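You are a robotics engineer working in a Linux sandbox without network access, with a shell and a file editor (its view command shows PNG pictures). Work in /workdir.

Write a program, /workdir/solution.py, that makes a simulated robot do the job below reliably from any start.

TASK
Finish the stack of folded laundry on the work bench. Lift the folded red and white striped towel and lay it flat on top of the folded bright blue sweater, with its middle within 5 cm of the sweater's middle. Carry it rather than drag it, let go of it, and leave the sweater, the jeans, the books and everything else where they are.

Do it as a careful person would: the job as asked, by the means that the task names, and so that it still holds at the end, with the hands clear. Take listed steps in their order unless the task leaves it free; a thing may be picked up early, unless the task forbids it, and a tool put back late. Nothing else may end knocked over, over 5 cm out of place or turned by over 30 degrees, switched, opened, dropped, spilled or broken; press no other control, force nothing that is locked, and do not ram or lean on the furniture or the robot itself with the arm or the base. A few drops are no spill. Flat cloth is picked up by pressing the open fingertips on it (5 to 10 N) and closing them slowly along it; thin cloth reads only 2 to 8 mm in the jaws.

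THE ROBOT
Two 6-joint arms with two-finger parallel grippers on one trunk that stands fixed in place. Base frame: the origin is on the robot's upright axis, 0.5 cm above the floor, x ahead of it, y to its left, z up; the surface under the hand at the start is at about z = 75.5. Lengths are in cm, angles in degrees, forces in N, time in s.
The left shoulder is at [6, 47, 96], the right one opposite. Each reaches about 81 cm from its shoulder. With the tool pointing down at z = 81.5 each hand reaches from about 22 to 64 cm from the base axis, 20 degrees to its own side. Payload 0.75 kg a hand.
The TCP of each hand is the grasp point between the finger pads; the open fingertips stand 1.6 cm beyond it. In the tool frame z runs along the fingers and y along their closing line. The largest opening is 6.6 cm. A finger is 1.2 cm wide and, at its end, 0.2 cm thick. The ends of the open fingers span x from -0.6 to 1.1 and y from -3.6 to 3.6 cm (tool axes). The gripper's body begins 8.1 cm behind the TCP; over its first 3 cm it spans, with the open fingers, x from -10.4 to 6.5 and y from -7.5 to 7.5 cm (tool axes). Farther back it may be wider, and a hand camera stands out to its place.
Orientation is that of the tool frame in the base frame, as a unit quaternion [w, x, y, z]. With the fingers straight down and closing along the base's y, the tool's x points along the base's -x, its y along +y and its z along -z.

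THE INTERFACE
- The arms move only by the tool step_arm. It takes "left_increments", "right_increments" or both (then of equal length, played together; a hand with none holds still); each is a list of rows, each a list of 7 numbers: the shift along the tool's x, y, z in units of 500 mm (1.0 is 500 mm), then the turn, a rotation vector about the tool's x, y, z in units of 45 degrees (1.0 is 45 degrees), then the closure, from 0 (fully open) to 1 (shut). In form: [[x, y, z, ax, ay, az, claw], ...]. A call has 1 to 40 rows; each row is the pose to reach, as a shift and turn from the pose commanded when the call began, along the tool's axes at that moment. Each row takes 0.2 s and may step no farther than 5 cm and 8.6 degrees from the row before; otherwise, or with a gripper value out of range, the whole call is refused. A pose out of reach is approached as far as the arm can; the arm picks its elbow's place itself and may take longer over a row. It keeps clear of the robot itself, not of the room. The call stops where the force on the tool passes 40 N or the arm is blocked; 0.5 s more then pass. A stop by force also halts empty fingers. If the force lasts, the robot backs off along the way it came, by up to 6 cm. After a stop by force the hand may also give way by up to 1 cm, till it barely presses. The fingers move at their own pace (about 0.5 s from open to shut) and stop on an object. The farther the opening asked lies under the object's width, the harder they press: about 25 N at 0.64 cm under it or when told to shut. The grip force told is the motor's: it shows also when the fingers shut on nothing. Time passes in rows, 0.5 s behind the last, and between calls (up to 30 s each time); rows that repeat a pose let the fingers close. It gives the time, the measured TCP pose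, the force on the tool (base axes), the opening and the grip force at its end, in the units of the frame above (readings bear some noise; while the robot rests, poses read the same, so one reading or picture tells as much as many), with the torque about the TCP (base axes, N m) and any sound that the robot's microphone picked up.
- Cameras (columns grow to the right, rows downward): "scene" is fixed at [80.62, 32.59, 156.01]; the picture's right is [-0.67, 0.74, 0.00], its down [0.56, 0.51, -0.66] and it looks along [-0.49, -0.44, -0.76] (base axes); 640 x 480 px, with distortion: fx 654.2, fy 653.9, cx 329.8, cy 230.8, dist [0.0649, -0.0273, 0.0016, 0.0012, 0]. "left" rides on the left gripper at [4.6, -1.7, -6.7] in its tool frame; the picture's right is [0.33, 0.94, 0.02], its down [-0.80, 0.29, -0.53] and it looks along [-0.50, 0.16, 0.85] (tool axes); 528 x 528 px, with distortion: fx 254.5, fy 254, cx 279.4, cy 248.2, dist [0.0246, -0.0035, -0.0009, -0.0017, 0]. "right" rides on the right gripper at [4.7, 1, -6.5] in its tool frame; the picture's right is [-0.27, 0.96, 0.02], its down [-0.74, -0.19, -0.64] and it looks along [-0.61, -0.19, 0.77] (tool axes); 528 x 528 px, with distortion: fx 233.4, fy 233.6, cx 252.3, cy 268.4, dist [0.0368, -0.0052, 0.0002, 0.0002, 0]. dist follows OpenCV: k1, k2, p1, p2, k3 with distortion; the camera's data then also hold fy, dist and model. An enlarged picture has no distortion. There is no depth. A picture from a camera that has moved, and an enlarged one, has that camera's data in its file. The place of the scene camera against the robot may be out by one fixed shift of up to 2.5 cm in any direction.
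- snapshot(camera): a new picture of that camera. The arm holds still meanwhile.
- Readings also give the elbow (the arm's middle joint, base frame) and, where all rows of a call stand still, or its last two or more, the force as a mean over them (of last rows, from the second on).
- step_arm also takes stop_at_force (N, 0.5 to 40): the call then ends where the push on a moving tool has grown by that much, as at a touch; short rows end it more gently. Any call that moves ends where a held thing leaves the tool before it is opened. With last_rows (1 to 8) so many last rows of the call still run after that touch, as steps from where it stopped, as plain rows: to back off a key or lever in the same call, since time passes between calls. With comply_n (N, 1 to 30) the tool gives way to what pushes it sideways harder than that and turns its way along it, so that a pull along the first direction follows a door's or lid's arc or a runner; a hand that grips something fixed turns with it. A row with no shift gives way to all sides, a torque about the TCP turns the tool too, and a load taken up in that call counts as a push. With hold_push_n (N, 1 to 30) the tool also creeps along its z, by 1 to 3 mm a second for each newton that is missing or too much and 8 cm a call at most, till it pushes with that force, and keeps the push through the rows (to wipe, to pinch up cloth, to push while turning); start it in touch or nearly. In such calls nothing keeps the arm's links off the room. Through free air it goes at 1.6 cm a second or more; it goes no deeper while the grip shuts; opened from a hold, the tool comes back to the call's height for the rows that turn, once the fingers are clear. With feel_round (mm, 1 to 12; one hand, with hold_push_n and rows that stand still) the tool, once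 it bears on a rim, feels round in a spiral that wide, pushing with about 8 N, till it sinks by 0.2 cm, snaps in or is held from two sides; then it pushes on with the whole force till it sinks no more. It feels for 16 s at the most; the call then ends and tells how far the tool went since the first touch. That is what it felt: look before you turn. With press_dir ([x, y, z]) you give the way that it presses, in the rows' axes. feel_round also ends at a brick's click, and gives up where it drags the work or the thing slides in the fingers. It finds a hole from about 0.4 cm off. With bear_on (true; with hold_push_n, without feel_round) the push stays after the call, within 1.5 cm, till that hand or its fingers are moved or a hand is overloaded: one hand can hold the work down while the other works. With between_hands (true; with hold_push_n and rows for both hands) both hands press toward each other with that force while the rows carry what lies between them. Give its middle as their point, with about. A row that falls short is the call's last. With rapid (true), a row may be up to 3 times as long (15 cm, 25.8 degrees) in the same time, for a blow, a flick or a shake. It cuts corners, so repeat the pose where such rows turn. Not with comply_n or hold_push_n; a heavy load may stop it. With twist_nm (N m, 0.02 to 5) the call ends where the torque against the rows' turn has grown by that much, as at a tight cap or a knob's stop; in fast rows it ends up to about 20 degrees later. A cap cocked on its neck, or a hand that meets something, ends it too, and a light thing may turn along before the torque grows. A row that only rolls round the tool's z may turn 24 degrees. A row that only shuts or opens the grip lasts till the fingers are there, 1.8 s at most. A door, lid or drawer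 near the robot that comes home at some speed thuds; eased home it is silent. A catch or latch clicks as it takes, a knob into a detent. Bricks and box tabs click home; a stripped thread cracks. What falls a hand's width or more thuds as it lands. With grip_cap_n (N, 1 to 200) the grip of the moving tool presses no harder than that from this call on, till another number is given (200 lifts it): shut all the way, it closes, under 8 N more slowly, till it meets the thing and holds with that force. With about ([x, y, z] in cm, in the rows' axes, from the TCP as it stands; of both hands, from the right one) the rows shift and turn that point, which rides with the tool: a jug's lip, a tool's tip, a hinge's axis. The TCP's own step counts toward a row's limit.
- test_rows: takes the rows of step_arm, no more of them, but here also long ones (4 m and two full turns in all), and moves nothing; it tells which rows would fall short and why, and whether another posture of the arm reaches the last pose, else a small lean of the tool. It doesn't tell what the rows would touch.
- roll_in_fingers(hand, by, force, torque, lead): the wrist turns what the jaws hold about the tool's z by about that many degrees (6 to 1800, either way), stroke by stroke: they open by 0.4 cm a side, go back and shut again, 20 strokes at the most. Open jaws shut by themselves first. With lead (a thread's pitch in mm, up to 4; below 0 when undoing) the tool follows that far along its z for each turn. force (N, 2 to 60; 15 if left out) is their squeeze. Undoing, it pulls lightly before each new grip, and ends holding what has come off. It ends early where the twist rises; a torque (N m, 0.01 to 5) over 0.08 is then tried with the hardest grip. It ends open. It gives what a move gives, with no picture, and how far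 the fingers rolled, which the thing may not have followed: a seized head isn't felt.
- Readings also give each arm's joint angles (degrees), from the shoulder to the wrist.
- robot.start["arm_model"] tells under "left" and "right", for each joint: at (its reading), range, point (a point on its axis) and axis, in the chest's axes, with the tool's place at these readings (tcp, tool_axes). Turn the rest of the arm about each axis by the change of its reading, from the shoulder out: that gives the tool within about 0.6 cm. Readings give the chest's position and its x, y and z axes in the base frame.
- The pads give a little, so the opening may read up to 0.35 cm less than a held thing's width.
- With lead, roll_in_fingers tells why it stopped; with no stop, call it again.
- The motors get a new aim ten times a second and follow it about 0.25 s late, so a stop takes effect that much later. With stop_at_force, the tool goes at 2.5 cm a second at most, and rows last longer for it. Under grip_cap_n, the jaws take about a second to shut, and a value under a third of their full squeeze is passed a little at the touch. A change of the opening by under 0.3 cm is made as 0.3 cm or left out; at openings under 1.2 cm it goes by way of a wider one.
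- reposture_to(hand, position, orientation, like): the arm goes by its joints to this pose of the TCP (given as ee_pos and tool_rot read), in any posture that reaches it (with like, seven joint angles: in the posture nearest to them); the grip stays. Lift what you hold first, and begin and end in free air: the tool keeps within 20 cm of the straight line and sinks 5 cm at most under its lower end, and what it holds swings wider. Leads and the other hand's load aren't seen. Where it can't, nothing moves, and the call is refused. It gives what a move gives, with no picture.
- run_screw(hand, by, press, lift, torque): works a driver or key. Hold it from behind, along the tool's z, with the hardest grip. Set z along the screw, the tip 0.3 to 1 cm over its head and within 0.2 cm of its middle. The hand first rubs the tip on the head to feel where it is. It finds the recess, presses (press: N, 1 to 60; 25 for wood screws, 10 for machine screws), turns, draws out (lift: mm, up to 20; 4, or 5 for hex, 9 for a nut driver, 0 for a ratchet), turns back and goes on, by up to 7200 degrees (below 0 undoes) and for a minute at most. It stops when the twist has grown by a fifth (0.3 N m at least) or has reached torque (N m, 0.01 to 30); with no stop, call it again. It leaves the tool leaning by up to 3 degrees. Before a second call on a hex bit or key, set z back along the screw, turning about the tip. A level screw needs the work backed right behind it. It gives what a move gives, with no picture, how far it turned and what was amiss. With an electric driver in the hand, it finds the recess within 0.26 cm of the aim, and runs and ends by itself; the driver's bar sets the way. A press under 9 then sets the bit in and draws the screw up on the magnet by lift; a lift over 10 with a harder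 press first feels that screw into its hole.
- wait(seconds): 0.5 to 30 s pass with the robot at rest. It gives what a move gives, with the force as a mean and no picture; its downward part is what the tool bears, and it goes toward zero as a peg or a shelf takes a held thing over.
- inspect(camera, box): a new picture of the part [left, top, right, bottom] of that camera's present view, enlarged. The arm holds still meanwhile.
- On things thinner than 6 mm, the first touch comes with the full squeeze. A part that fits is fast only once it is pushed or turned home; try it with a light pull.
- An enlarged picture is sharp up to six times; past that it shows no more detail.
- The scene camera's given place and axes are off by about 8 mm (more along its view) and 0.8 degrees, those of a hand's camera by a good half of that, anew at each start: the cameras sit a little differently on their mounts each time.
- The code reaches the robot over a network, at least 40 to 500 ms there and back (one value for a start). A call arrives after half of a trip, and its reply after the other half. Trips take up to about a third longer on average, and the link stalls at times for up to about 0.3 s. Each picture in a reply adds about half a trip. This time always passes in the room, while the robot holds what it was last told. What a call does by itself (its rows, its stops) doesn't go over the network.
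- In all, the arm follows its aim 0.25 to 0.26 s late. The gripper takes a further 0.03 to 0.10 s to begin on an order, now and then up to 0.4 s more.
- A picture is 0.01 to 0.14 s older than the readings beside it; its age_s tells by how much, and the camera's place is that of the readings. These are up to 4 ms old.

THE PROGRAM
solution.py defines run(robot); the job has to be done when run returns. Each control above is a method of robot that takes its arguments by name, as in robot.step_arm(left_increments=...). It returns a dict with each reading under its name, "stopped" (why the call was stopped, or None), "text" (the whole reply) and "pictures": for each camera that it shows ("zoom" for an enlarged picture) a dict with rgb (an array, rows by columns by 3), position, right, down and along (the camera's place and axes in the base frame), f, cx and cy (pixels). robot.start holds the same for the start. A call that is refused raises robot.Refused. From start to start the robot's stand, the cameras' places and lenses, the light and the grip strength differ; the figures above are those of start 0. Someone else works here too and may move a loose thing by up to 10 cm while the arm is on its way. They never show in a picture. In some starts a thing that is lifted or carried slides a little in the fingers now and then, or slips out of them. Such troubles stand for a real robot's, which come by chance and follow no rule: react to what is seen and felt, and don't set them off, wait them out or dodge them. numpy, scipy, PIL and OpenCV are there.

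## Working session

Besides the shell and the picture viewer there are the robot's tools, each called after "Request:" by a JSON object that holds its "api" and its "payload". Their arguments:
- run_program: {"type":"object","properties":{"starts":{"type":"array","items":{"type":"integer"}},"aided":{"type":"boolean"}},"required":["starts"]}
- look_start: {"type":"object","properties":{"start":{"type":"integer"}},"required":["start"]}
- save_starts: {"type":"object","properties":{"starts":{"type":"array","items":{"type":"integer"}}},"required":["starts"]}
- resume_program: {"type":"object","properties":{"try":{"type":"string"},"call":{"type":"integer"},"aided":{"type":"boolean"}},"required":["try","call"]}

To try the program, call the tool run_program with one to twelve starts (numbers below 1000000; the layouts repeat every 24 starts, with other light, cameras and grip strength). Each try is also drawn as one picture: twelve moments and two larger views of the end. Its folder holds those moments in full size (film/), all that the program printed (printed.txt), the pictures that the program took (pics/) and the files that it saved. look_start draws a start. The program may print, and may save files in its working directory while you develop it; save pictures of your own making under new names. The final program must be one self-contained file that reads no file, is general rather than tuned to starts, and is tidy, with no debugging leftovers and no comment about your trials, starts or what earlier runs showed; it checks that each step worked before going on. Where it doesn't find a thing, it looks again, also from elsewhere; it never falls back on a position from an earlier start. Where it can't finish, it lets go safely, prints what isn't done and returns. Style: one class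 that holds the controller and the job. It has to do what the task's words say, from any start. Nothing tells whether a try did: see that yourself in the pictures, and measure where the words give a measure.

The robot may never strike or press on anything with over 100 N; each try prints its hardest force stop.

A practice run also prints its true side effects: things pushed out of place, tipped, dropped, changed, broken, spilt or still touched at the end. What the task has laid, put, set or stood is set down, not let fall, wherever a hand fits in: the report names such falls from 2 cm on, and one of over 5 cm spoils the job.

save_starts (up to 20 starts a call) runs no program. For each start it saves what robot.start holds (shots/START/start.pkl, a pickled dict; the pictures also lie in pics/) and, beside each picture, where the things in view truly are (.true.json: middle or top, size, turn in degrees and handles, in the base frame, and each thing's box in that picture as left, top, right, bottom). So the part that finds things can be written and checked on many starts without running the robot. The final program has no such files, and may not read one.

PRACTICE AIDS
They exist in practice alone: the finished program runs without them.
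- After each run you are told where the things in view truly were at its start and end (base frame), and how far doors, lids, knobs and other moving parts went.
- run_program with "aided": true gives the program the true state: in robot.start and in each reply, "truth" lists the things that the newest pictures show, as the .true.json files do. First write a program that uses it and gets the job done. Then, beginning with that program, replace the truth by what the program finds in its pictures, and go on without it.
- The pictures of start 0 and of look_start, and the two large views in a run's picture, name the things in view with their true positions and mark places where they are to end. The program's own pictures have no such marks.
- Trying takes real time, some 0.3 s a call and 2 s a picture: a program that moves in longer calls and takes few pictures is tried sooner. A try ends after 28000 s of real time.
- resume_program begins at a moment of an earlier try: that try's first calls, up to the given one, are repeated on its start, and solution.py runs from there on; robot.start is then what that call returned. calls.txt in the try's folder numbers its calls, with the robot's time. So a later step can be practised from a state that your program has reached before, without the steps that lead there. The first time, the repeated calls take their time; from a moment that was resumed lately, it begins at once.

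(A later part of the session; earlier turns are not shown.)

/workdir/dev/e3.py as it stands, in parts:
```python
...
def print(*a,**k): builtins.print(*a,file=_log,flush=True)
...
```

Request:
{"api": "run_program", "payload": {"starts": [1060,1061,1062,1063,1064,1065,1066,1067,1068,1069,1070,1071]}}

```text
start 1060: the program ran to its end; ended at 53 s after 34 calls; force stops 0; side effects: none; picture: runs/034_start1060/film.png
truly, at the start (base frame, cm): folded tea towel middle [44.3, -12.3, 89.1], turned -96.0 degrees; folded sweater middle [42.8, 15.8, 82.3], turned -90.0 degrees; book middle [42.9, -12.3, 86.8], turned 9.0 degrees; book middle [42.9, -12.3, 83.8], turned 9.0 degrees; book middle [42.9, -12.3, 80.8], turned -171.0 degrees; book middle [42.9, -12.3, 77.8], turned 9.0 degrees; folded jeans middle [42.8, 11.8, 77.9], turned -90.0 degrees; cassette middle [50.7, -32.4, 76.8], turned -158.0 degrees; recipe card middle [28.2, -41.2, 76.4], turned -92.0 degrees; recipe card middle [38.9, -44.3, 76.4], turned -103.0 degrees; disc player play key middle [63.3, -33.7, 80.4], slid to -0.0 (shut 0.0, open 0.2)
truly, at the end (base frame, cm): folded tea towel middle [42.8, 15.5, 86.0], turned -114.0 degrees; folded sweater middle [42.8, 15.8, 82.3], turned -90.0 degrees; recipe card middle [28.2, -41.2, 76.4], turned -92.0 degrees; book middle [43.0, -12.5, 86.8], turned 9.0 degrees; book middle [42.9, -12.3, 83.8], turned 9.0 degrees; book middle [42.9, -12.3, 80.8], turned -171.0 degrees; recipe card middle [38.9, -44.3, 76.4], turned -103.0 degrees; book middle [42.9, -12.3, 77.8], turned 9.0 degrees; cassette middle [50.7, -32.4, 76.8], turned -158.0 degrees; folded jeans middle [42.8, 11.8, 77.9], turned -90.0 degrees; right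 bench drawer middle [39.7, -18.7, 64.8], slid to 0.0 (shut 0.0, open 32.0); cassette middle [49.8, -48.2, 76.8], turned -82.0 degrees
truly, parts that move: disc player play key slides from 0 (shut) to 2 (open) mm: -0 at the start, -0 to -0 on the way, -0 at the end; disc player open catch slides from 0 (shut) to 6 (open) mm: -0 at the start, -0 to -0 on the way, -0 at the end; disc player skip key slides from 0 (shut) to 2 (open) mm: -0 at the start, -0 to -0 on the way, -0 at the end; right bench drawer slides from 0 (shut) to 320 (open) mm: 0 at the start, 0 to 0 on the way, 0 at the end
Done: the towel lies 0.4 cm from the sweater's middle.

start 1061: the program ran to its end; ended at 62 s after 38 calls; force stops 0; side effects: none; picture: runs/034_start1061/film.png
truly, at the start (base frame, cm): folded tea towel middle [50.3, -1.4, 89.7], turned -97.0 degrees; folded sweater middle [48.5, 26.0, 82.8], turned -86.0 degrees; book middle [50.2, -2.9, 87.4], turned 174.0 degrees; book middle [50.2, -2.9, 84.4], turned -6.0 degrees; book middle [50.2, -2.9, 81.4], turned 174.0 degrees; book middle [50.2, -2.9, 78.4], turned -6.0 degrees; folded jeans middle [48.7, 22.0, 78.4], turned -86.0 degrees; cassette middle [55.4, -23.0, 77.3], turned -53.0 degrees; recipe card middle [38.1, -35.3, 77.0], turned -93.0 degrees; right bench drawer middle [47.6, -8.7, 65.4], slid to 0.0 (shut 0.0, open 32.0); recipe card middle [47.7, -35.5, 77.0], turned -96.0 degrees; sponge middle [77.3, 26.4, 78.5]; handkerchief middle [38.5, 72.3, 76.9], its own corners [[25.3, 84.0, 76.9], [27.1, 59.2, 77.0], [51.8, 60.8, 76.9], [50.1, 85.4, 77.1]], 100% lying open
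truly, at the end (base frame, cm): folded tea towel middle [47.9, 26.1, 86.5], turned -85.0 degrees; folded sweater middle [48.5, 26.0, 82.8], turned -86.0 degrees; recipe card middle [38.1, -35.3, 77.0], turned -93.0 degrees; recipe card middle [47.7, -35.5, 77.0], turned -96.0 degrees; folded jeans middle [48.7, 22.0, 78.4], turned -86.0 degrees; book middle [50.2, -2.9, 87.4], turned 174.0 degrees; book middle [50.2, -2.9, 84.4], turned -6.0 degrees; cassette middle [55.4, -23.0, 77.3], turned -53.0 degrees; book middle [50.2, -2.9, 81.4], turned 174.0 degrees; book middle [50.2, -2.9, 78.4], turned -6.0 degrees
truly, parts that move: right bench drawer slides from 0 (shut) to 320 (open) mm: 0 at the start, 0 to 0 on the way, 0 at the end; disc player play key slides from 0 (shut) to 2 (open) mm: -0 at the start, -0 to -0 on the way, -0 at the end; disc player open catch slides from 0 (shut) to 6 (open) mm: -0 at the start, -0 to -0 on the way, -0 at the end
Done: the towel lies 0.9 cm from the sweater's middle.

start 1062: the program ran to its end; ended at 72 s after 35 calls; force stops 0; side effects: none; picture: runs/034_start1062/film.png
truly, at the start (base frame, cm): folded tea towel middle [50.9, 8.1, 88.9], turned 2.0 degrees; folded sweater middle [48.5, 37.8, 82.0], turned -85.0 degrees; fabric mist bottle middle [55.4, -55.3, 119.2], turned -95.0 degrees; spray head middle [62.9, -70.1, 99.4], turned -99.0 degrees; crease spray bottle middle [62.8, -70.6, 96.9], turned -99.0 degrees; spray head middle [64.1, -76.7, 99.5], turned -105.0 degrees; spray trigger middle [65.8, -75.2, 106.2], turned to -0.0 degrees (shut 0.0, open 20.0); radio volume dial middle [69.6, -47.2, 102.7], turned to 0.0 degrees (shut 0.0, open 270.0); bandage roll middle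 [58.0, -76.9, 90.0], turned -83.0 degrees; radio rewind key middle [68.6, -48.0, 97.0], slid to -0.0 (shut 0.0, open 0.2); sanitiser spray bottle middle [63.4, -77.5, 96.7], turned -105.0 degrees; folded jeans middle [48.9, 33.8, 77.6], turned -85.0 degrees; eject key middle [65.9, -47.4, 90.5], slid to -0.0 (shut 0.0, open 0.8); wooden tape rack middle [70.2, -59.3, 125.5], turned -85.0 degrees; radio cassette player middle [73.4, -54.9, 99.0], turned -85.0 degrees; radio play key middle [72.8, -47.7, 97.0], slid to -0.0 (shut 0.0, open 0.2)
truly, at the end (base frame, cm): folded tea towel middle [49.1, 37.5, 85.7], turned -21.0 degrees; folded sweater middle [48.5, 37.8, 82.0], turned -85.0 degrees; fabric mist bottle middle [55.4, -55.3, 119.2], turned -95.0 degrees; spray head middle [62.9, -70.1, 99.4], turned -99.0 degrees; crease spray bottle middle [62.8, -70.6, 96.9], turned -99.0 degrees; spray head middle [64.1, -76.7, 99.5], turned -105.0 degrees; spray trigger middle [65.8, -75.2, 106.2], turned to -0.0 degrees (shut 0.0, open 20.0); radio volume dial middle [69.6, -47.2, 102.7], turned to 0.0 degrees (shut 0.0, open 270.0); bandage roll middle [58.0, -76.9, 90.0], turned -83.0 degrees; radio rewind key middle [68.6, -48.0, 97.0], slid to -0.0 (shut 0.0, open 0.2); sanitiser spray bottle middle [63.4, -77.5, 96.7], turned -105.0 degrees; eject key middle [65.9, -47.4, 90.5], slid to -0.0 (shut 0.0, open 0.8); wooden tape rack middle [70.2, -59.3, 125.5], turned -85.0 degrees; radio cassette player middle [73.4, -54.9, 99.0], turned -85.0 degrees; radio play key middle [72.8, -47.7, 97.0], slid to -0.0 (shut 0.0, open 0.2); cassette tray middle [73.1, -51.0, 92.1], slid to 0.03 (shut 0.0, open 8.6)
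truly, parts that move: spray trigger turns from 0 (shut) to 20 (open) degrees: -0 at the start, -0 to -0 on the way, -0 at the end; radio volume dial turns from 0 (shut) to 270 (open) degrees: 0 at the start, 0 to 0 on the way, 0 at the end; radio rewind key slides from 0 (shut) to 2 (open) mm: -0 at the start, -0 to -0 on the way, -0 at the end; eject key slides from 0 (shut) to 8 (open) mm: -0 at the start, -0 to -0 on the way, -0 at the end; radio play key slides from 0 (shut) to 2 (open) mm: -0 at the start, -0 to -0 on the way, -0 at the end; cassette tray slides from 0 (shut) to 86 (open) mm: 0.3 at the start, 0.3 to 0.3 on the way, 0.3 at the end; right bench drawer slides from 0 (shut) to 320 (open) mm: 0 at the start, 0 to 0 on the way, 0 at the end
Done: the towel lies 0.6 cm from the sweater's middle.

start 1063: the program ran to its end; ended at 52 s after 33 calls; force stops 0; side effects: none; picture: runs/034_start1063/film.png
truly, at the start (base frame, cm): folded tea towel middle [54.7, -22.9, 89.6], turned 119.0 degrees; folded sweater middle [50.8, 5.9, 82.8], turned -84.0 degrees; folded jeans middle [51.2, 2.0, 78.4], turned -84.0 degrees; recipe card middle [40.2, -56.4, 76.9], turned -89.0 degrees; book middle [53.9, -23.3, 87.3], turned -173.0 degrees; book middle [53.9, -23.3, 84.3], turned 7.0 degrees; book middle [53.9, -23.3, 81.3], turned -173.0 degrees; book middle [53.9, -23.3, 78.3], turned 7.0 degrees; recipe card middle [47.7, -46.7, 76.9], turned -64.0 degrees; left bench drawer middle [45.2, 32.0, 65.3], slid to 0.0 (shut 0.0, open 32.0)
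truly, at the end (base frame, cm): folded tea towel middle [50.1, 5.1, 86.5], turned 98.0 degrees; folded sweater middle [50.8, 5.9, 82.8], turned -84.0 degrees; recipe card middle [40.2, -56.4, 76.9], turned -89.0 degrees; folded jeans middle [51.2, 2.0, 78.4], turned -84.0 degrees; recipe card middle [47.7, -46.7, 76.9], turned -64.0 degrees
truly, parts that move: left bench drawer slides from 0 (shut) to 320 (open) mm: 0 at the start, 0 to 0 on the way, 0 at the end; right bench drawer slides from 0 (shut) to 320 (open) mm: 0 at the start, 0 to 0 on the way, 0 at the end; disc player play key slides from 0 (shut) to 2 (open) mm: -0 at the start, -0 to -0 on the way, -0 at the end; eject key slides from 0 (shut) to 8 (open) mm: -0 at the start, -0 to -0 on the way, -0 at the end; radio rewind key slides from 0 (shut) to 2 (open) mm: -0 at the start, -0 to -0 on the way, -0 at the end; disc player open catch slides from 0 (shut) to 6 (open) mm: -0 at the start, -0 to -0 on the way, -0 at the end; disc player skip key slides from 0 (shut) to 2 (open) mm: -0 at the start, -0 to -0 on the way, -0 at the end
Done: the towel lies 0.6 cm from the sweater's middle.

start 1064: the program ran to its end; ended at 53 s after 33 calls; force stops 0; side effects: none; picture: runs/034_start1064/film.png
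truly, at the start (base frame, cm): folded tea towel middle [50.5, -20.0, 89.7], turned -90.0 degrees; folded sweater middle [49.5, 9.0, 82.8], turned -84.0 degrees; folded jeans middle [49.9, 5.0, 78.3], turned -84.0 degrees; recipe card middle [40.7, -52.8, 76.9], turned -64.0 degrees; book middle [50.5, -20.0, 87.3], turned -180.0 degrees; book middle [50.5, -20.0, 84.3], turned 0.0 degrees; recipe card middle [48.8, -48.1, 76.9], turned -57.0 degrees; book middle [50.5, -20.0, 81.3], turned -180.0 degrees
truly, at the end (base frame, cm): folded tea towel middle [48.8, 7.9, 86.5], turned -100.0 degrees; folded sweater middle [49.5, 9.0, 82.8], turned -84.0 degrees; recipe card middle [40.7, -52.8, 76.9], turned -64.0 degrees; folded jeans middle [49.9, 5.0, 78.3], turned -84.0 degrees; recipe card middle [48.8, -48.1, 76.9], turned -57.0 degrees
truly, parts that move: right bench drawer slides from 0 (shut) to 320 (open) mm: 0 at the start, 0 to 0 on the way, 0 at the end; disc player play key slides from 0 (shut) to 2 (open) mm: -0 at the start, -0 to -0 on the way, -0 at the end; disc player open catch slides from 0 (shut) to 6 (open) mm: -0 at the start, -0 to -0 on the way, -0 at the end; disc player skip key slides from 0 (shut) to 2 (open) mm: -0 at the start, -0 to -0 on the way, -0 at the end
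Done: the towel lies 0.7 cm from the sweater's middle.

start 1065: the program ran to its end; ended at 50 s after 33 calls; force stops 0; side effects: none; picture: runs/034_start1065/film.png
truly, at the start (base frame, cm): folded tea towel middle [44.4, -11.5, 88.0], turned -154.0 degrees; folded sweater middle [44.4, 18.5, 81.2], turned -87.0 degrees; spray head middle [47.4, -75.8, 120.6], turned -97.0 degrees; folded jeans middle [44.6, 14.5, 76.8], turned -87.0 degrees; boxed cassette middle [54.9, -79.4, 131.5], turned -177.0 degrees; boxed cassette middle [56.6, -79.2, 131.5], turned -177.0 degrees; fabric mist bottle middle [47.5, -74.9, 118.4], turned -97.0 degrees; boxed cassette middle [58.3, -79.0, 131.5], turned -177.0 degrees; book middle [45.4, -10.7, 85.7], turned -164.0 degrees; boxed cassette middle [60.0, -79.2, 131.5], turned -177.0 degrees; boxed cassette middle [61.8, -79.0, 131.5], turned -177.0 degrees; book middle [45.4, -10.7, 82.7], turned 16.0 degrees; boxed cassette middle [63.5, -78.7, 131.5], turned -177.0 degrees; book middle [45.4, -10.7, 79.7], turned -164.0 degrees; boxed cassette middle [54.9, -79.4, 117.1], turned -177.0 degrees; boxed cassette middle [65.2, -78.9, 131.5], turned -177.0 degrees
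truly, at the end (base frame, cm): folded tea towel middle [43.9, 18.0, 84.9], turned -146.0 degrees; folded sweater middle [44.4, 18.5, 81.2], turned -87.0 degrees; spray head middle [47.4, -75.8, 120.6], turned -97.0 degrees; boxed cassette middle [54.9, -79.4, 131.5], turned -177.0 degrees; boxed cassette middle [56.6, -79.2, 131.5], turned -177.0 degrees; fabric mist bottle middle [47.5, -74.9, 118.4], turned -97.0 degrees; boxed cassette middle [58.3, -79.0, 131.5], turned -177.0 degrees; boxed cassette middle [60.0, -79.2, 131.5], turned -177.0 degrees; boxed cassette middle [61.8, -79.0, 131.5], turned -177.0 degrees; boxed cassette middle [63.5, -78.7, 131.5], turned -177.0 degrees; boxed cassette middle [54.9, -79.4, 117.1], turned -177.0 degrees; boxed cassette middle [65.2, -78.9, 131.5], turned -177.0 degrees; folded jeans middle [44.6, 14.5, 76.8], turned -87.0 degrees; wooden tape rack middle [62.1, -79.4, 124.4], turned -87.0 degrees; boxed cassette middle [56.6, -79.2, 117.1], turned -177.0 degrees; boxed cassette middle [66.9, -78.7, 131.5], turned -177.0 degrees
truly, parts that move: disc player play key slides from 0 (shut) to 2 (open) mm: -0 at the start, -0 to -0 on the way, -0 at the end
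Done: the towel lies 0.9 cm from the sweater's middle.

start 1066: the program ran to its end; ended at 55 s after 33 calls; force stops 0; side effects: none; picture: runs/034_start1066/film.png
truly, at the start (base frame, cm): folded tea towel middle [47.9, -4.3, 88.4], turned -75.0 degrees; folded sweater middle [45.1, 24.3, 81.6], turned -83.0 degrees; folded jeans middle [45.6, 20.3, 77.1], turned -83.0 degrees; crease spray bottle middle [63.3, -83.5, 96.4], turned -97.0 degrees; bandage roll middle [58.7, -90.0, 89.5], turned -81.0 degrees; book middle [48.4, -5.4, 86.1], turned -171.0 degrees; sanitiser spray bottle middle [64.1, -90.3, 96.2], turned -103.0 degrees; book middle [48.4, -5.4, 83.1], turned 9.0 degrees; metal button middle [58.8, -97.5, 87.7], turned -83.0 degrees; book middle [48.4, -5.4, 80.1], turned -171.0 degrees; radio cassette player middle [73.3, -67.4, 98.6], turned -83.0 degrees; book middle [48.4, -5.4, 77.1], turned 9.0 degrees
truly, at the end (base frame, cm): folded tea towel middle [44.5, 24.2, 85.2], turned -65.0 degrees; folded sweater middle [45.1, 24.3, 81.6], turned -83.0 degrees; crease spray bottle middle [63.3, -83.5, 96.4], turned -97.0 degrees; bandage roll middle [58.7, -90.0, 89.5], turned -81.0 degrees; sanitiser spray bottle middle [64.1, -90.3, 96.2], turned -103.0 degrees; metal button middle [58.8, -97.5, 87.7], turned -83.0 degrees; book middle [48.4, -5.4, 86.1], turned -171.0 degrees; folded jeans middle [45.6, 20.3, 77.1], turned -83.0 degrees; book middle [48.4, -5.4, 83.1], turned 9.0 degrees; radio cassette player middle [73.3, -67.4, 98.6], turned -83.0 degrees
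truly, parts that move: right bench drawer slides from 0 (shut) to 320 (open) mm: 0 at the start, 0 to 0 on the way, 0 at the end; eject key slides from 0 (shut) to 8 (open) mm: -0 at the start, -0 to -0 on the way, -0 at the end; left bench drawer slides from 0 (shut) to 320 (open) mm: 0 at the start, 0 to 0 on the way, 0 at the end
Done: the towel lies 0.9 cm from the sweater's middle.

start 1067: the program ran to its end; ended at 54 s after 34 calls; force stops 0; side effects: none; picture: runs/034_start1067/film.png
truly, at the start (base frame, cm): folded tea towel middle [46.4, -19.7, 87.8], turned 173.0 degrees; folded sweater middle [50.8, 8.5, 81.0], turned -96.0 degrees; book middle [47.2, -20.7, 85.5], turned 173.0 degrees; book middle [47.2, -20.7, 82.5], turned -7.0 degrees; book middle [47.2, -20.7, 79.5], turned 173.0 degrees; book middle [47.2, -20.7, 76.5], turned -7.0 degrees; folded jeans middle [50.4, 4.5, 76.6], turned -96.0 degrees; recipe card middle [30.4, -46.2, 75.2], turned -99.0 degrees; recipe card middle [40.4, -46.9, 75.2], turned -113.0 degrees; cassette middle [55.7, -41.2, 75.5], turned -112.0 degrees; rubber stamp middle [68.5, -17.7, 78.9], turned -104.0 degrees
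truly, at the end (base frame, cm): folded tea towel middle [50.8, 7.3, 84.7], turned 158.0 degrees; folded sweater middle [50.8, 8.5, 81.0], turned -96.0 degrees; book middle [47.2, -20.7, 85.5], turned 173.0 degrees; book middle [47.2, -20.7, 82.5], turned -7.0 degrees; recipe card middle [30.4, -46.2, 75.2], turned -99.0 degrees; book middle [47.2, -20.7, 79.5], turned 173.0 degrees; recipe card middle [40.4, -46.9, 75.2], turned -113.0 degrees; book middle [47.2, -20.7, 76.5], turned -7.0 degrees; folded jeans middle [50.4, 4.5, 76.6], turned -96.0 degrees; cassette middle [55.7, -41.2, 75.5], turned -112.0 degrees
truly, parts that move: disc player play key slides from 0 (shut) to 2 (open) mm: -0 at the start, -0 to -0 on the way, -0 at the end; disc player open catch slides from 0 (shut) to 6 (open) mm: -0 at the start, -0 to -0 on the way, -0 at the end; disc player skip key slides from 0 (shut) to 2 (open) mm: -0 at the start, -0 to -0 on the way, -0 at the end
Done: the towel lies 0.7 cm from the sweater's middle.

start 1068: the program ran to its end; ended at 52 s after 33 calls; force stops 0; side effects: none; picture: runs/034_start1068/film.png
truly, at the start (base frame, cm): folded tea towel middle [63.3, 62.2, 88.9], turned -49.0 degrees; folded sweater middle [41.5, 80.1, 82.1], turned -40.0 degrees; folded jeans middle [44.5, 77.5, 77.7], turned -40.0 degrees; handkerchief middle [1.0, 104.7, 76.2], its own corners [[-16.6, 103.1, 76.2], [2.6, 87.4, 76.3], [18.4, 106.4, 76.2], [-0.6, 122.1, 76.4]], 100% lying open; left bench drawer middle [19.1, 94.7, 64.6], slid to 0.0 (shut 0.0, open 32.0)
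truly, at the end (base frame, cm): folded tea towel middle [40.7, 79.6, 85.7], turned -75.0 degrees; folded sweater middle [41.5, 80.1, 82.1], turned -40.0 degrees; book middle [62.8, 62.2, 86.6], turned -127.0 degrees; folded jeans middle [44.5, 77.5, 77.7], turned -40.0 degrees; book middle [62.8, 62.2, 83.6], turned 52.0 degrees
truly, parts that move: left bench drawer slides from 0 (shut) to 320 (open) mm: 0 at the start, 0 to 0 on the way, 0 at the end; right bench drawer slides from 0 (shut) to 320 (open) mm: 0 at the start, 0 to 0 on the way, 0 at the end; disc player play key slides from 0 (shut) to 2 (open) mm: -0 at the start, -0 to -0 on the way, -0 at the end; disc player open catch slides from 0 (shut) to 6 (open) mm: -0 at the start, -0 to -0 on the way, -0 at the end; disc player skip key slides from 0 (shut) to 2 (open) mm: -0 at the start, -0 to -0 on the way, -0 at the end
Done: the towel lies 1.1 cm from the sweater's middle.

start 1069: the program ran to its end; ended at 53 s after 34 calls; force stops 0; side effects: none; picture: runs/034_start1069/film.png
truly, at the start (base frame, cm): folded tea towel middle [46.5, -10.2, 88.6], turned -92.0 degrees; folded sweater middle [47.2, 16.7, 81.8], turned -92.0 degrees; book middle [46.5, -10.2, 86.4], turned -2.0 degrees; book middle [46.5, -10.2, 83.4], turned -2.0 degrees; book middle [46.5, -10.2, 80.4], turned -2.0 degrees; book middle [46.5, -10.2, 77.4], turned -2.0 degrees; folded jeans middle [47.1, 12.7, 77.4], turned -92.0 degrees; recipe card middle [29.3, -36.2, 76.0], turned -105.0 degrees; recipe card middle [37.8, -38.5, 76.0], turned -107.0 degrees; cassette middle [49.9, -33.1, 76.3], turned -96.0 degrees; right bench drawer middle [43.2, -17.7, 64.4], slid to 0.0 (shut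 0.0, open 32.0); rubber stamp middle [66.6, -14.7, 79.8], turned -123.0 degrees; disc player play key middle [66.4, -33.3, 79.9], slid to -0.0 (shut 0.0, open 0.2)
truly, at the end (base frame, cm): folded tea towel middle [46.4, 16.5, 85.5], turned -92.0 degrees; folded sweater middle [47.2, 16.7, 81.8], turned -92.0 degrees; recipe card middle [29.3, -36.2, 76.0], turned -105.0 degrees; recipe card middle [37.8, -38.5, 76.0], turned -107.0 degrees; book middle [46.5, -10.5, 86.4], turned -1.0 degrees; book middle [46.5, -10.2, 83.4], turned -2.0 degrees; book middle [46.5, -10.2, 80.4], turned -2.0 degrees; cassette middle [49.9, -33.1, 76.3], turned -96.0 degrees; book middle [46.5, -10.2, 77.4], turned -2.0 degrees; folded jeans middle [47.1, 12.7, 77.4], turned -92.0 degrees; right bench drawer middle [43.2, -17.7, 64.4], slid to 0.0 (shut 0.0, open 32.0); cassette middle [52.5, -47.4, 76.3], turned -84.0 degrees
truly, parts that move: right bench drawer slides from 0 (shut) to 320 (open) mm: 0 at the start, 0 to 0 on the way, 0 at the end; disc player play key slides from 0 (shut) to 2 (open) mm: -0 at the start, -0 to -0 on the way, -0 at the end; disc player open catch slides from 0 (shut) to 6 (open) mm: -0 at the start, -0 to -0 on the way, -0 at the end; disc player skip key slides from 0 (shut) to 2 (open) mm: -0 at the start, -0 to -0 on the way, -0 at the end
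Done: the towel lies 0.6 cm from the sweater's middle.

start 1070: the program ran to its end; ended at 61 s after 34 calls; force stops 0; side effects: none; picture: runs/034_start1070/film.png
truly, at the start (base frame, cm): folded tea towel middle [54.2, -5.7, 89.5], turned -134.0 degrees; folded sweater middle [51.6, 19.9, 82.6], turned -84.0 degrees; folded jeans middle [52.0, 15.9, 78.2], turned -84.0 degrees; fabric mist bottle middle [59.8, -73.1, 119.8], turned -94.0 degrees; book middle [54.3, -7.0, 87.1], turned -174.0 degrees; recipe card middle [39.5, -40.0, 76.7], turned -88.0 degrees; book middle [54.3, -7.0, 84.1], turned 6.0 degrees; book middle [54.3, -7.0, 81.1], turned -174.0 degrees; book middle [54.3, -7.0, 78.1], turned 6.0 degrees; recipe card middle [48.5, -36.6, 76.7], turned -84.0 degrees
truly, at the end (base frame, cm): folded tea towel middle [51.1, 19.0, 86.3], turned -148.0 degrees; folded sweater middle [51.6, 19.9, 82.6], turned -84.0 degrees; fabric mist bottle middle [59.8, -73.1, 119.8], turned -94.0 degrees; recipe card middle [39.5, -40.0, 76.7], turned -88.0 degrees; folded jeans middle [52.0, 15.9, 78.2], turned -84.0 degrees; book middle [54.3, -7.0, 87.1], turned -174.0 degrees; recipe card middle [48.5, -36.6, 76.7], turned -84.0 degrees
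truly, parts that move: right bench drawer slides from 0 (shut) to 320 (open) mm: 0 at the start, 0 to 0 on the way, 0 at the end; disc player play key slides from 0 (shut) to 2 (open) mm: -0 at the start, -0 to -0 on the way, -0 at the end; disc player open catch slides from 0 (shut) to 6 (open) mm: -0 at the start, -0 to -0 on the way, -0 at the end
Done: the towel lies 0.8 cm from the sweater's middle.

start 1071: the program ran to its end; ended at 50 s after 32 calls; force stops 0; side effects: none; picture: runs/034_start1071/film.png
truly, at the start (base frame, cm): folded tea towel middle [51.7, -7.1, 89.5], turned 123.0 degrees; folded sweater middle [49.9, 19.2, 82.6], turned -84.0 degrees; folded jeans middle [50.4, 15.2, 78.2], turned -84.0 degrees; recipe card middle [40.5, -36.4, 76.8], turned -52.0 degrees; book middle [52.9, -7.7, 87.1], turned 8.0 degrees; book middle [52.9, -7.7, 84.1], turned 6.0 degrees; recipe card middle [52.3, -37.9, 76.8], turned -81.0 degrees; book middle [52.9, -7.7, 81.1], turned -174.0 degrees
truly, at the end (base frame, cm): folded tea towel middle [49.6, 18.3, 86.3], turned 119.0 degrees; folded sweater middle [49.9, 19.2, 82.6], turned -84.0 degrees; recipe card middle [40.5, -36.4, 76.8], turned -52.0 degrees; folded jeans middle [50.4, 15.2, 78.2], turned -84.0 degrees; recipe card middle [52.3, -37.9, 76.8], turned -81.0 degrees; book middle [52.9, -7.6, 87.1], turned 8.0 degrees
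truly, parts that move: right bench drawer slides from 0 (shut) to 320 (open) mm: 0 at the start, 0 to 0 on the way, 0 at the end; eject key slides from 0 (shut) to 8 (open) mm: -0 at the start, -0 to -0 on the way, -0 at the end; disc player play key slides from 0 (shut) to 2 (open) mm: -0 at the start, -0 to -0 on the way, -0 at the end; disc player open catch slides from 0 (shut) to 6 (open) mm: -0 at the start, -0 to -0 on the way, -0 at the end
Done: the towel lies 0.5 cm from the sweater's middle.
```

```bash
cd /workdir && ls runs/034_start1060 runs/034_start1060/film runs/034_start1060/pics; for s in $(seq 1060 1071); do echo -n "$s: "; cat runs/034_start$s/printed.txt | tr '\n' ' '; echo; done
python3 - <<'E'
import glob
from PIL import Image, ImageDraw
import numpy as np
ends={1060:([42.8,15.5],[42.8,15.8]),1061:([47.9,26.1],[48.5,26.0]),1062:([49.1,37.5],[48.5,37.8]),1063:([50.1,5.1],[50.8,5.9]),1064:([48.8,7.9],[49.5,9.0]),1065:([43.9,18.0],[44.4,18.5]),1066:([44.5,24.2],[45.1,24.3]),1067:([50.8,7.3],[50.8,8.5]),1068:([40.7,79.6],[41.5,80.1]),1069:([46.4,16.5],[47.2,16.7]),1070:([51.1,19.0],[51.6,19.9]),1071:([49.6,18.3],[49.9,19.2])}
print({s:round(float(np.linalg.norm(np.subtract(*v))),1) for s,v in ends.items()})
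sheet=Image.new("RGB",(4*400,3*400))
for i,s in enumerate(range(1060,1072)):
    f=sorted(glob.glob(f"runs/034_start{s}/pics/*left.png"))[-1]
    im=Image.open(f).convert("RGB").resize((400,400))
    ImageDraw.Draw(im).text((5,5),str(s),fill=(255,255,0))
    sheet.paste(im,((i%4)*400,(i//4)*400))
sheet.save("dev/ends_034.png")
E
```

```text
runs/034_start1060:
calls.txt
film
film.png
pics
printed.txt
solution.py

runs/034_start1060/film:
00_0s.png
01_0s.png
02_5s.png
03_11s.png
04_18s.png
05_24s.png
06_38s.png
07_38s.png
08_44s.png
09_50s.png
10_53s.png
11_53s.png

runs/034_start1060/pics:
000_left.json
000_left.png
000_right.json
000_right.png
000_scene.json
000_scene.png
001_scene.json
001_scene.png
002_left.json
002_left.png
005_left.json
005_left.png
006_scene.json
006_scene.png
008_left.json
008_left.png
011_left.json
011_left.png
013_left.json
013_left.png
017_left.json
017_left.png
028_scene.json
028_scene.png
036_left.json
036_left.png
040_left.json
040_left.png
041_scene.json
041_scene.png
1060: Done: the towel lies 0.4 cm from the sweater's middle. 
1061: Done: the towel lies 0.9 cm from the sweater's middle. 
1062: Done: the towel lies 0.6 cm from the sweater's middle. 
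1063: Done: the towel lies 0.6 cm from the sweater's middle. 
1064: Done: the towel lies 0.7 cm from the sweater's middle. 
1065: Done: the towel lies 0.9 cm from the sweater's middle. 
1066: Done: the towel lies 0.9 cm from the sweater's middle. 
1067: Done: the towel lies 0.7 cm from the sweater's middle. 
1068: Done: the towel lies 1.1 cm from the sweater's middle. 
1069: Done: the towel lies 0.6 cm from the sweater's middle. 
1070: Done: the towel lies 0.8 cm from the sweater's middle. 
1071: Done: the towel lies 0.5 cm from the sweater's middle. 
{1060: 0.3, 1061: 0.6, 1062: 0.7, 1063: 1.1, 1064: 1.3, 1065: 0.7, 1066: 0.6, 1067: 1.2, 1068: 0.9, 1069: 0.8, 1070: 1.0, 1071: 0.9}
```

View /workdir/runs/034_start1061/film.png

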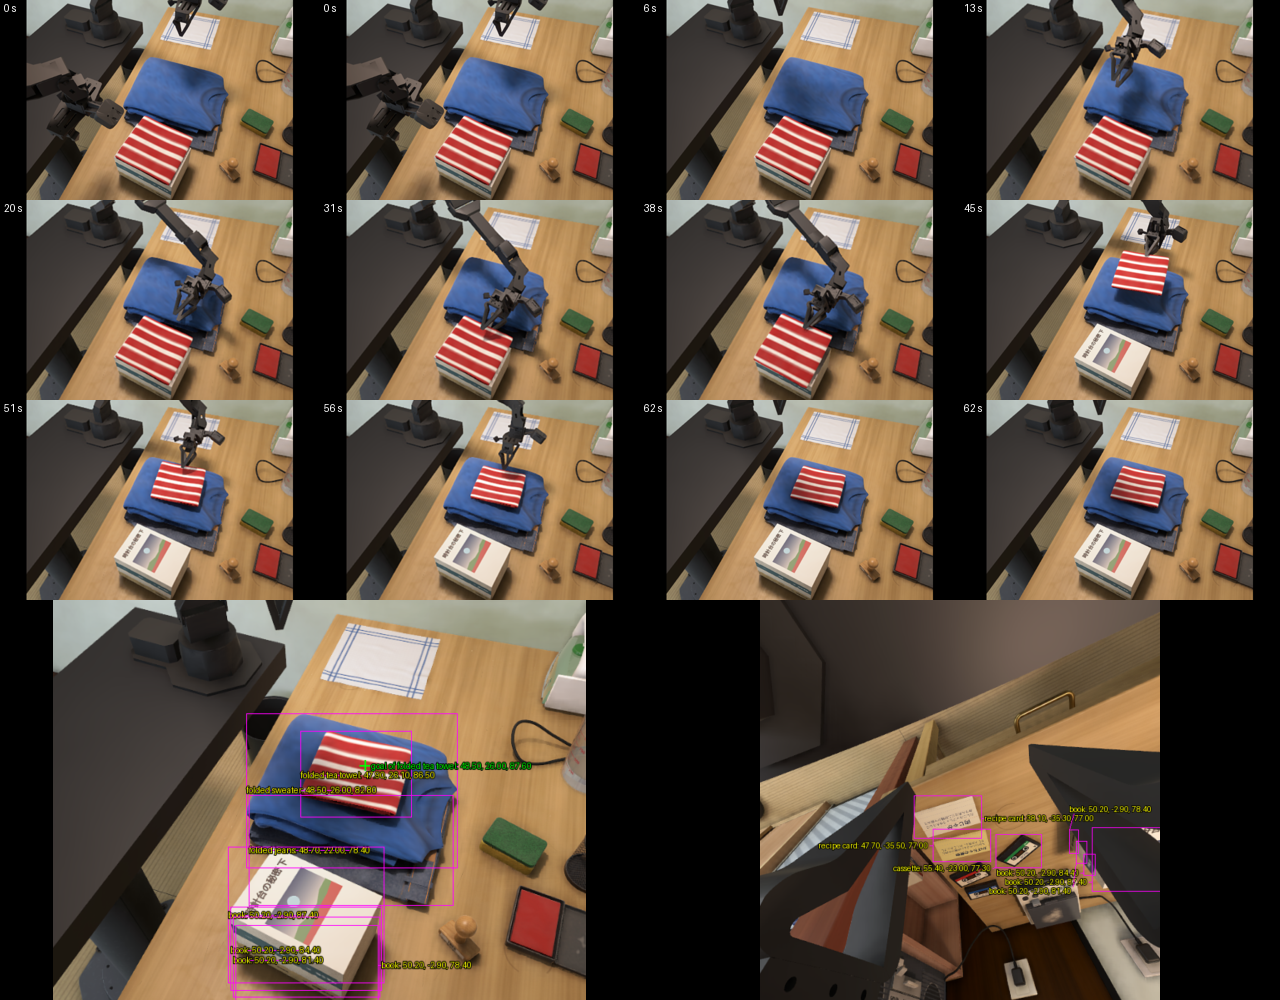

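View /workdir/dev/ends_034.png

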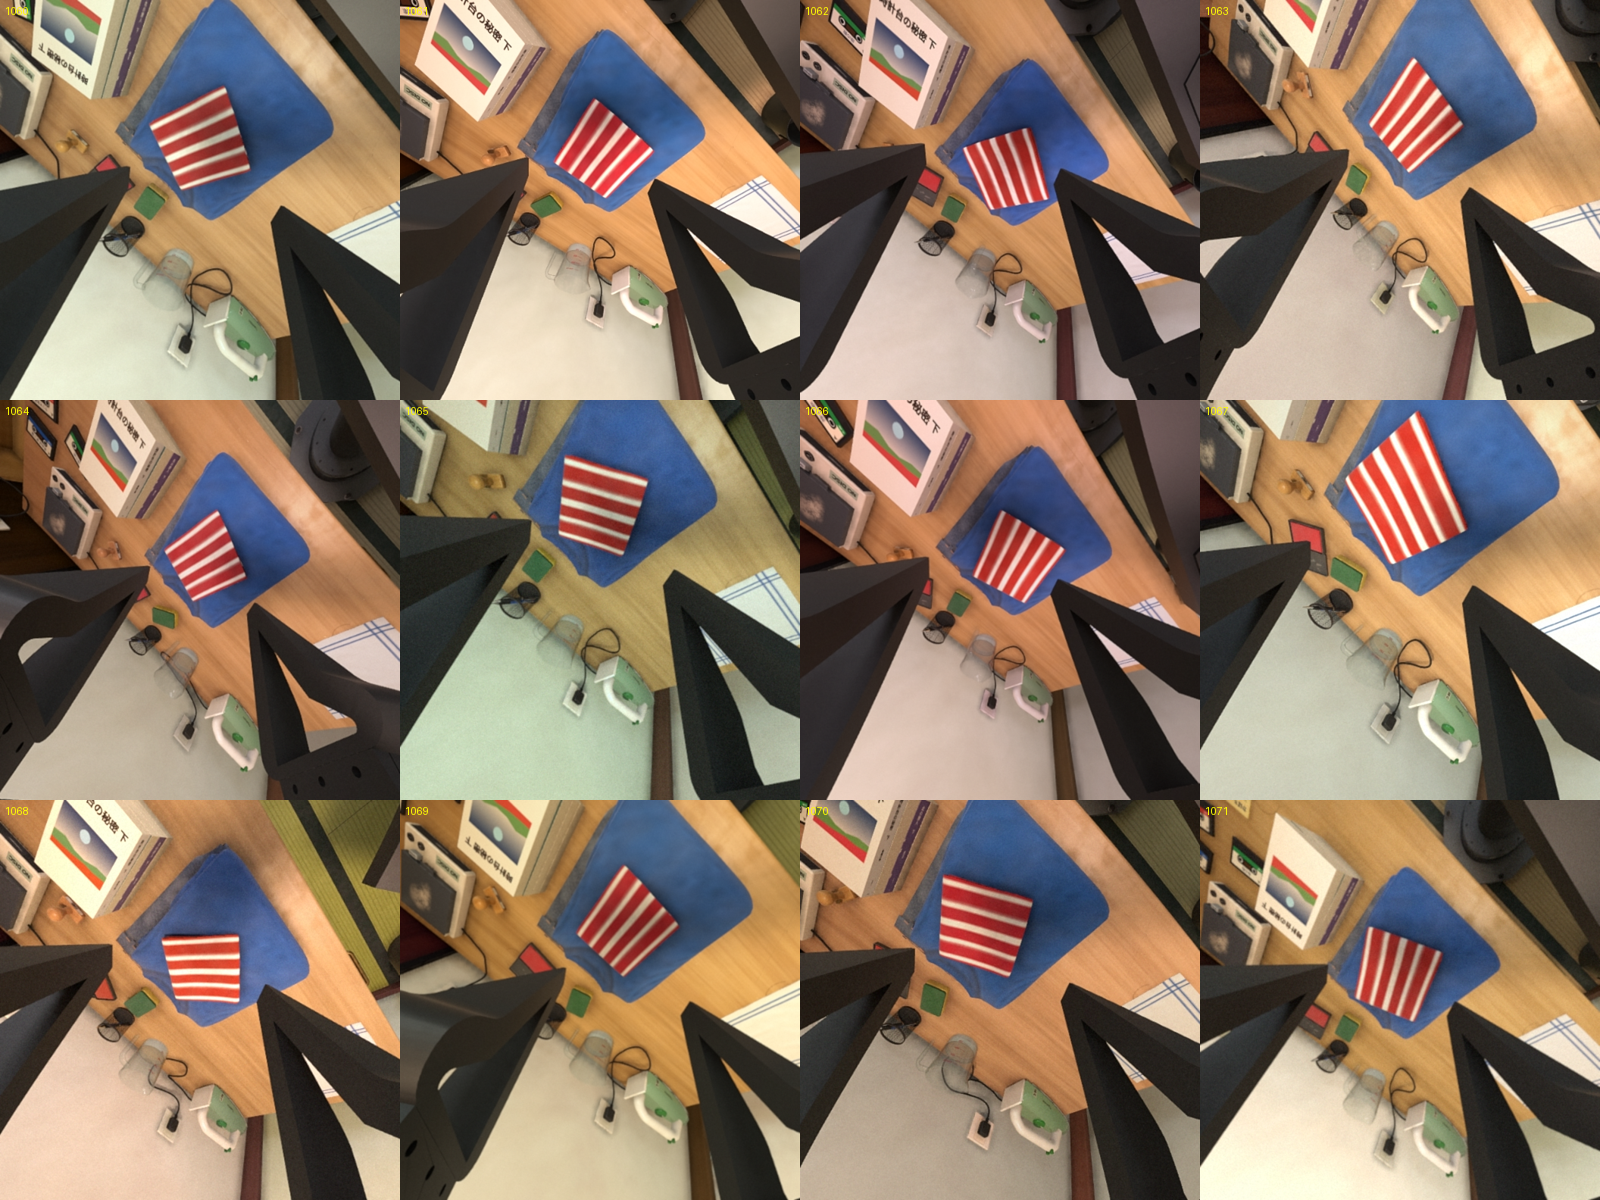

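```bash
cd /workdir && cmp solution.py runs/034_start1071/solution.py && echo "same file as was run"; grep -nE "open\(|pickle|truth|imwrite|\.save\(|np\.load" solution.py; grep -n "print(" solution.py
```

```text
same file as was run
882:            print(f"Setback: {trouble}.")
895:            print("Not done: the towel has not been seen lying on the sweater.")
898:            print(f"{verdict}: the towel lies {self.towel_offset:.1f} cm from the sweater's middle.")
```

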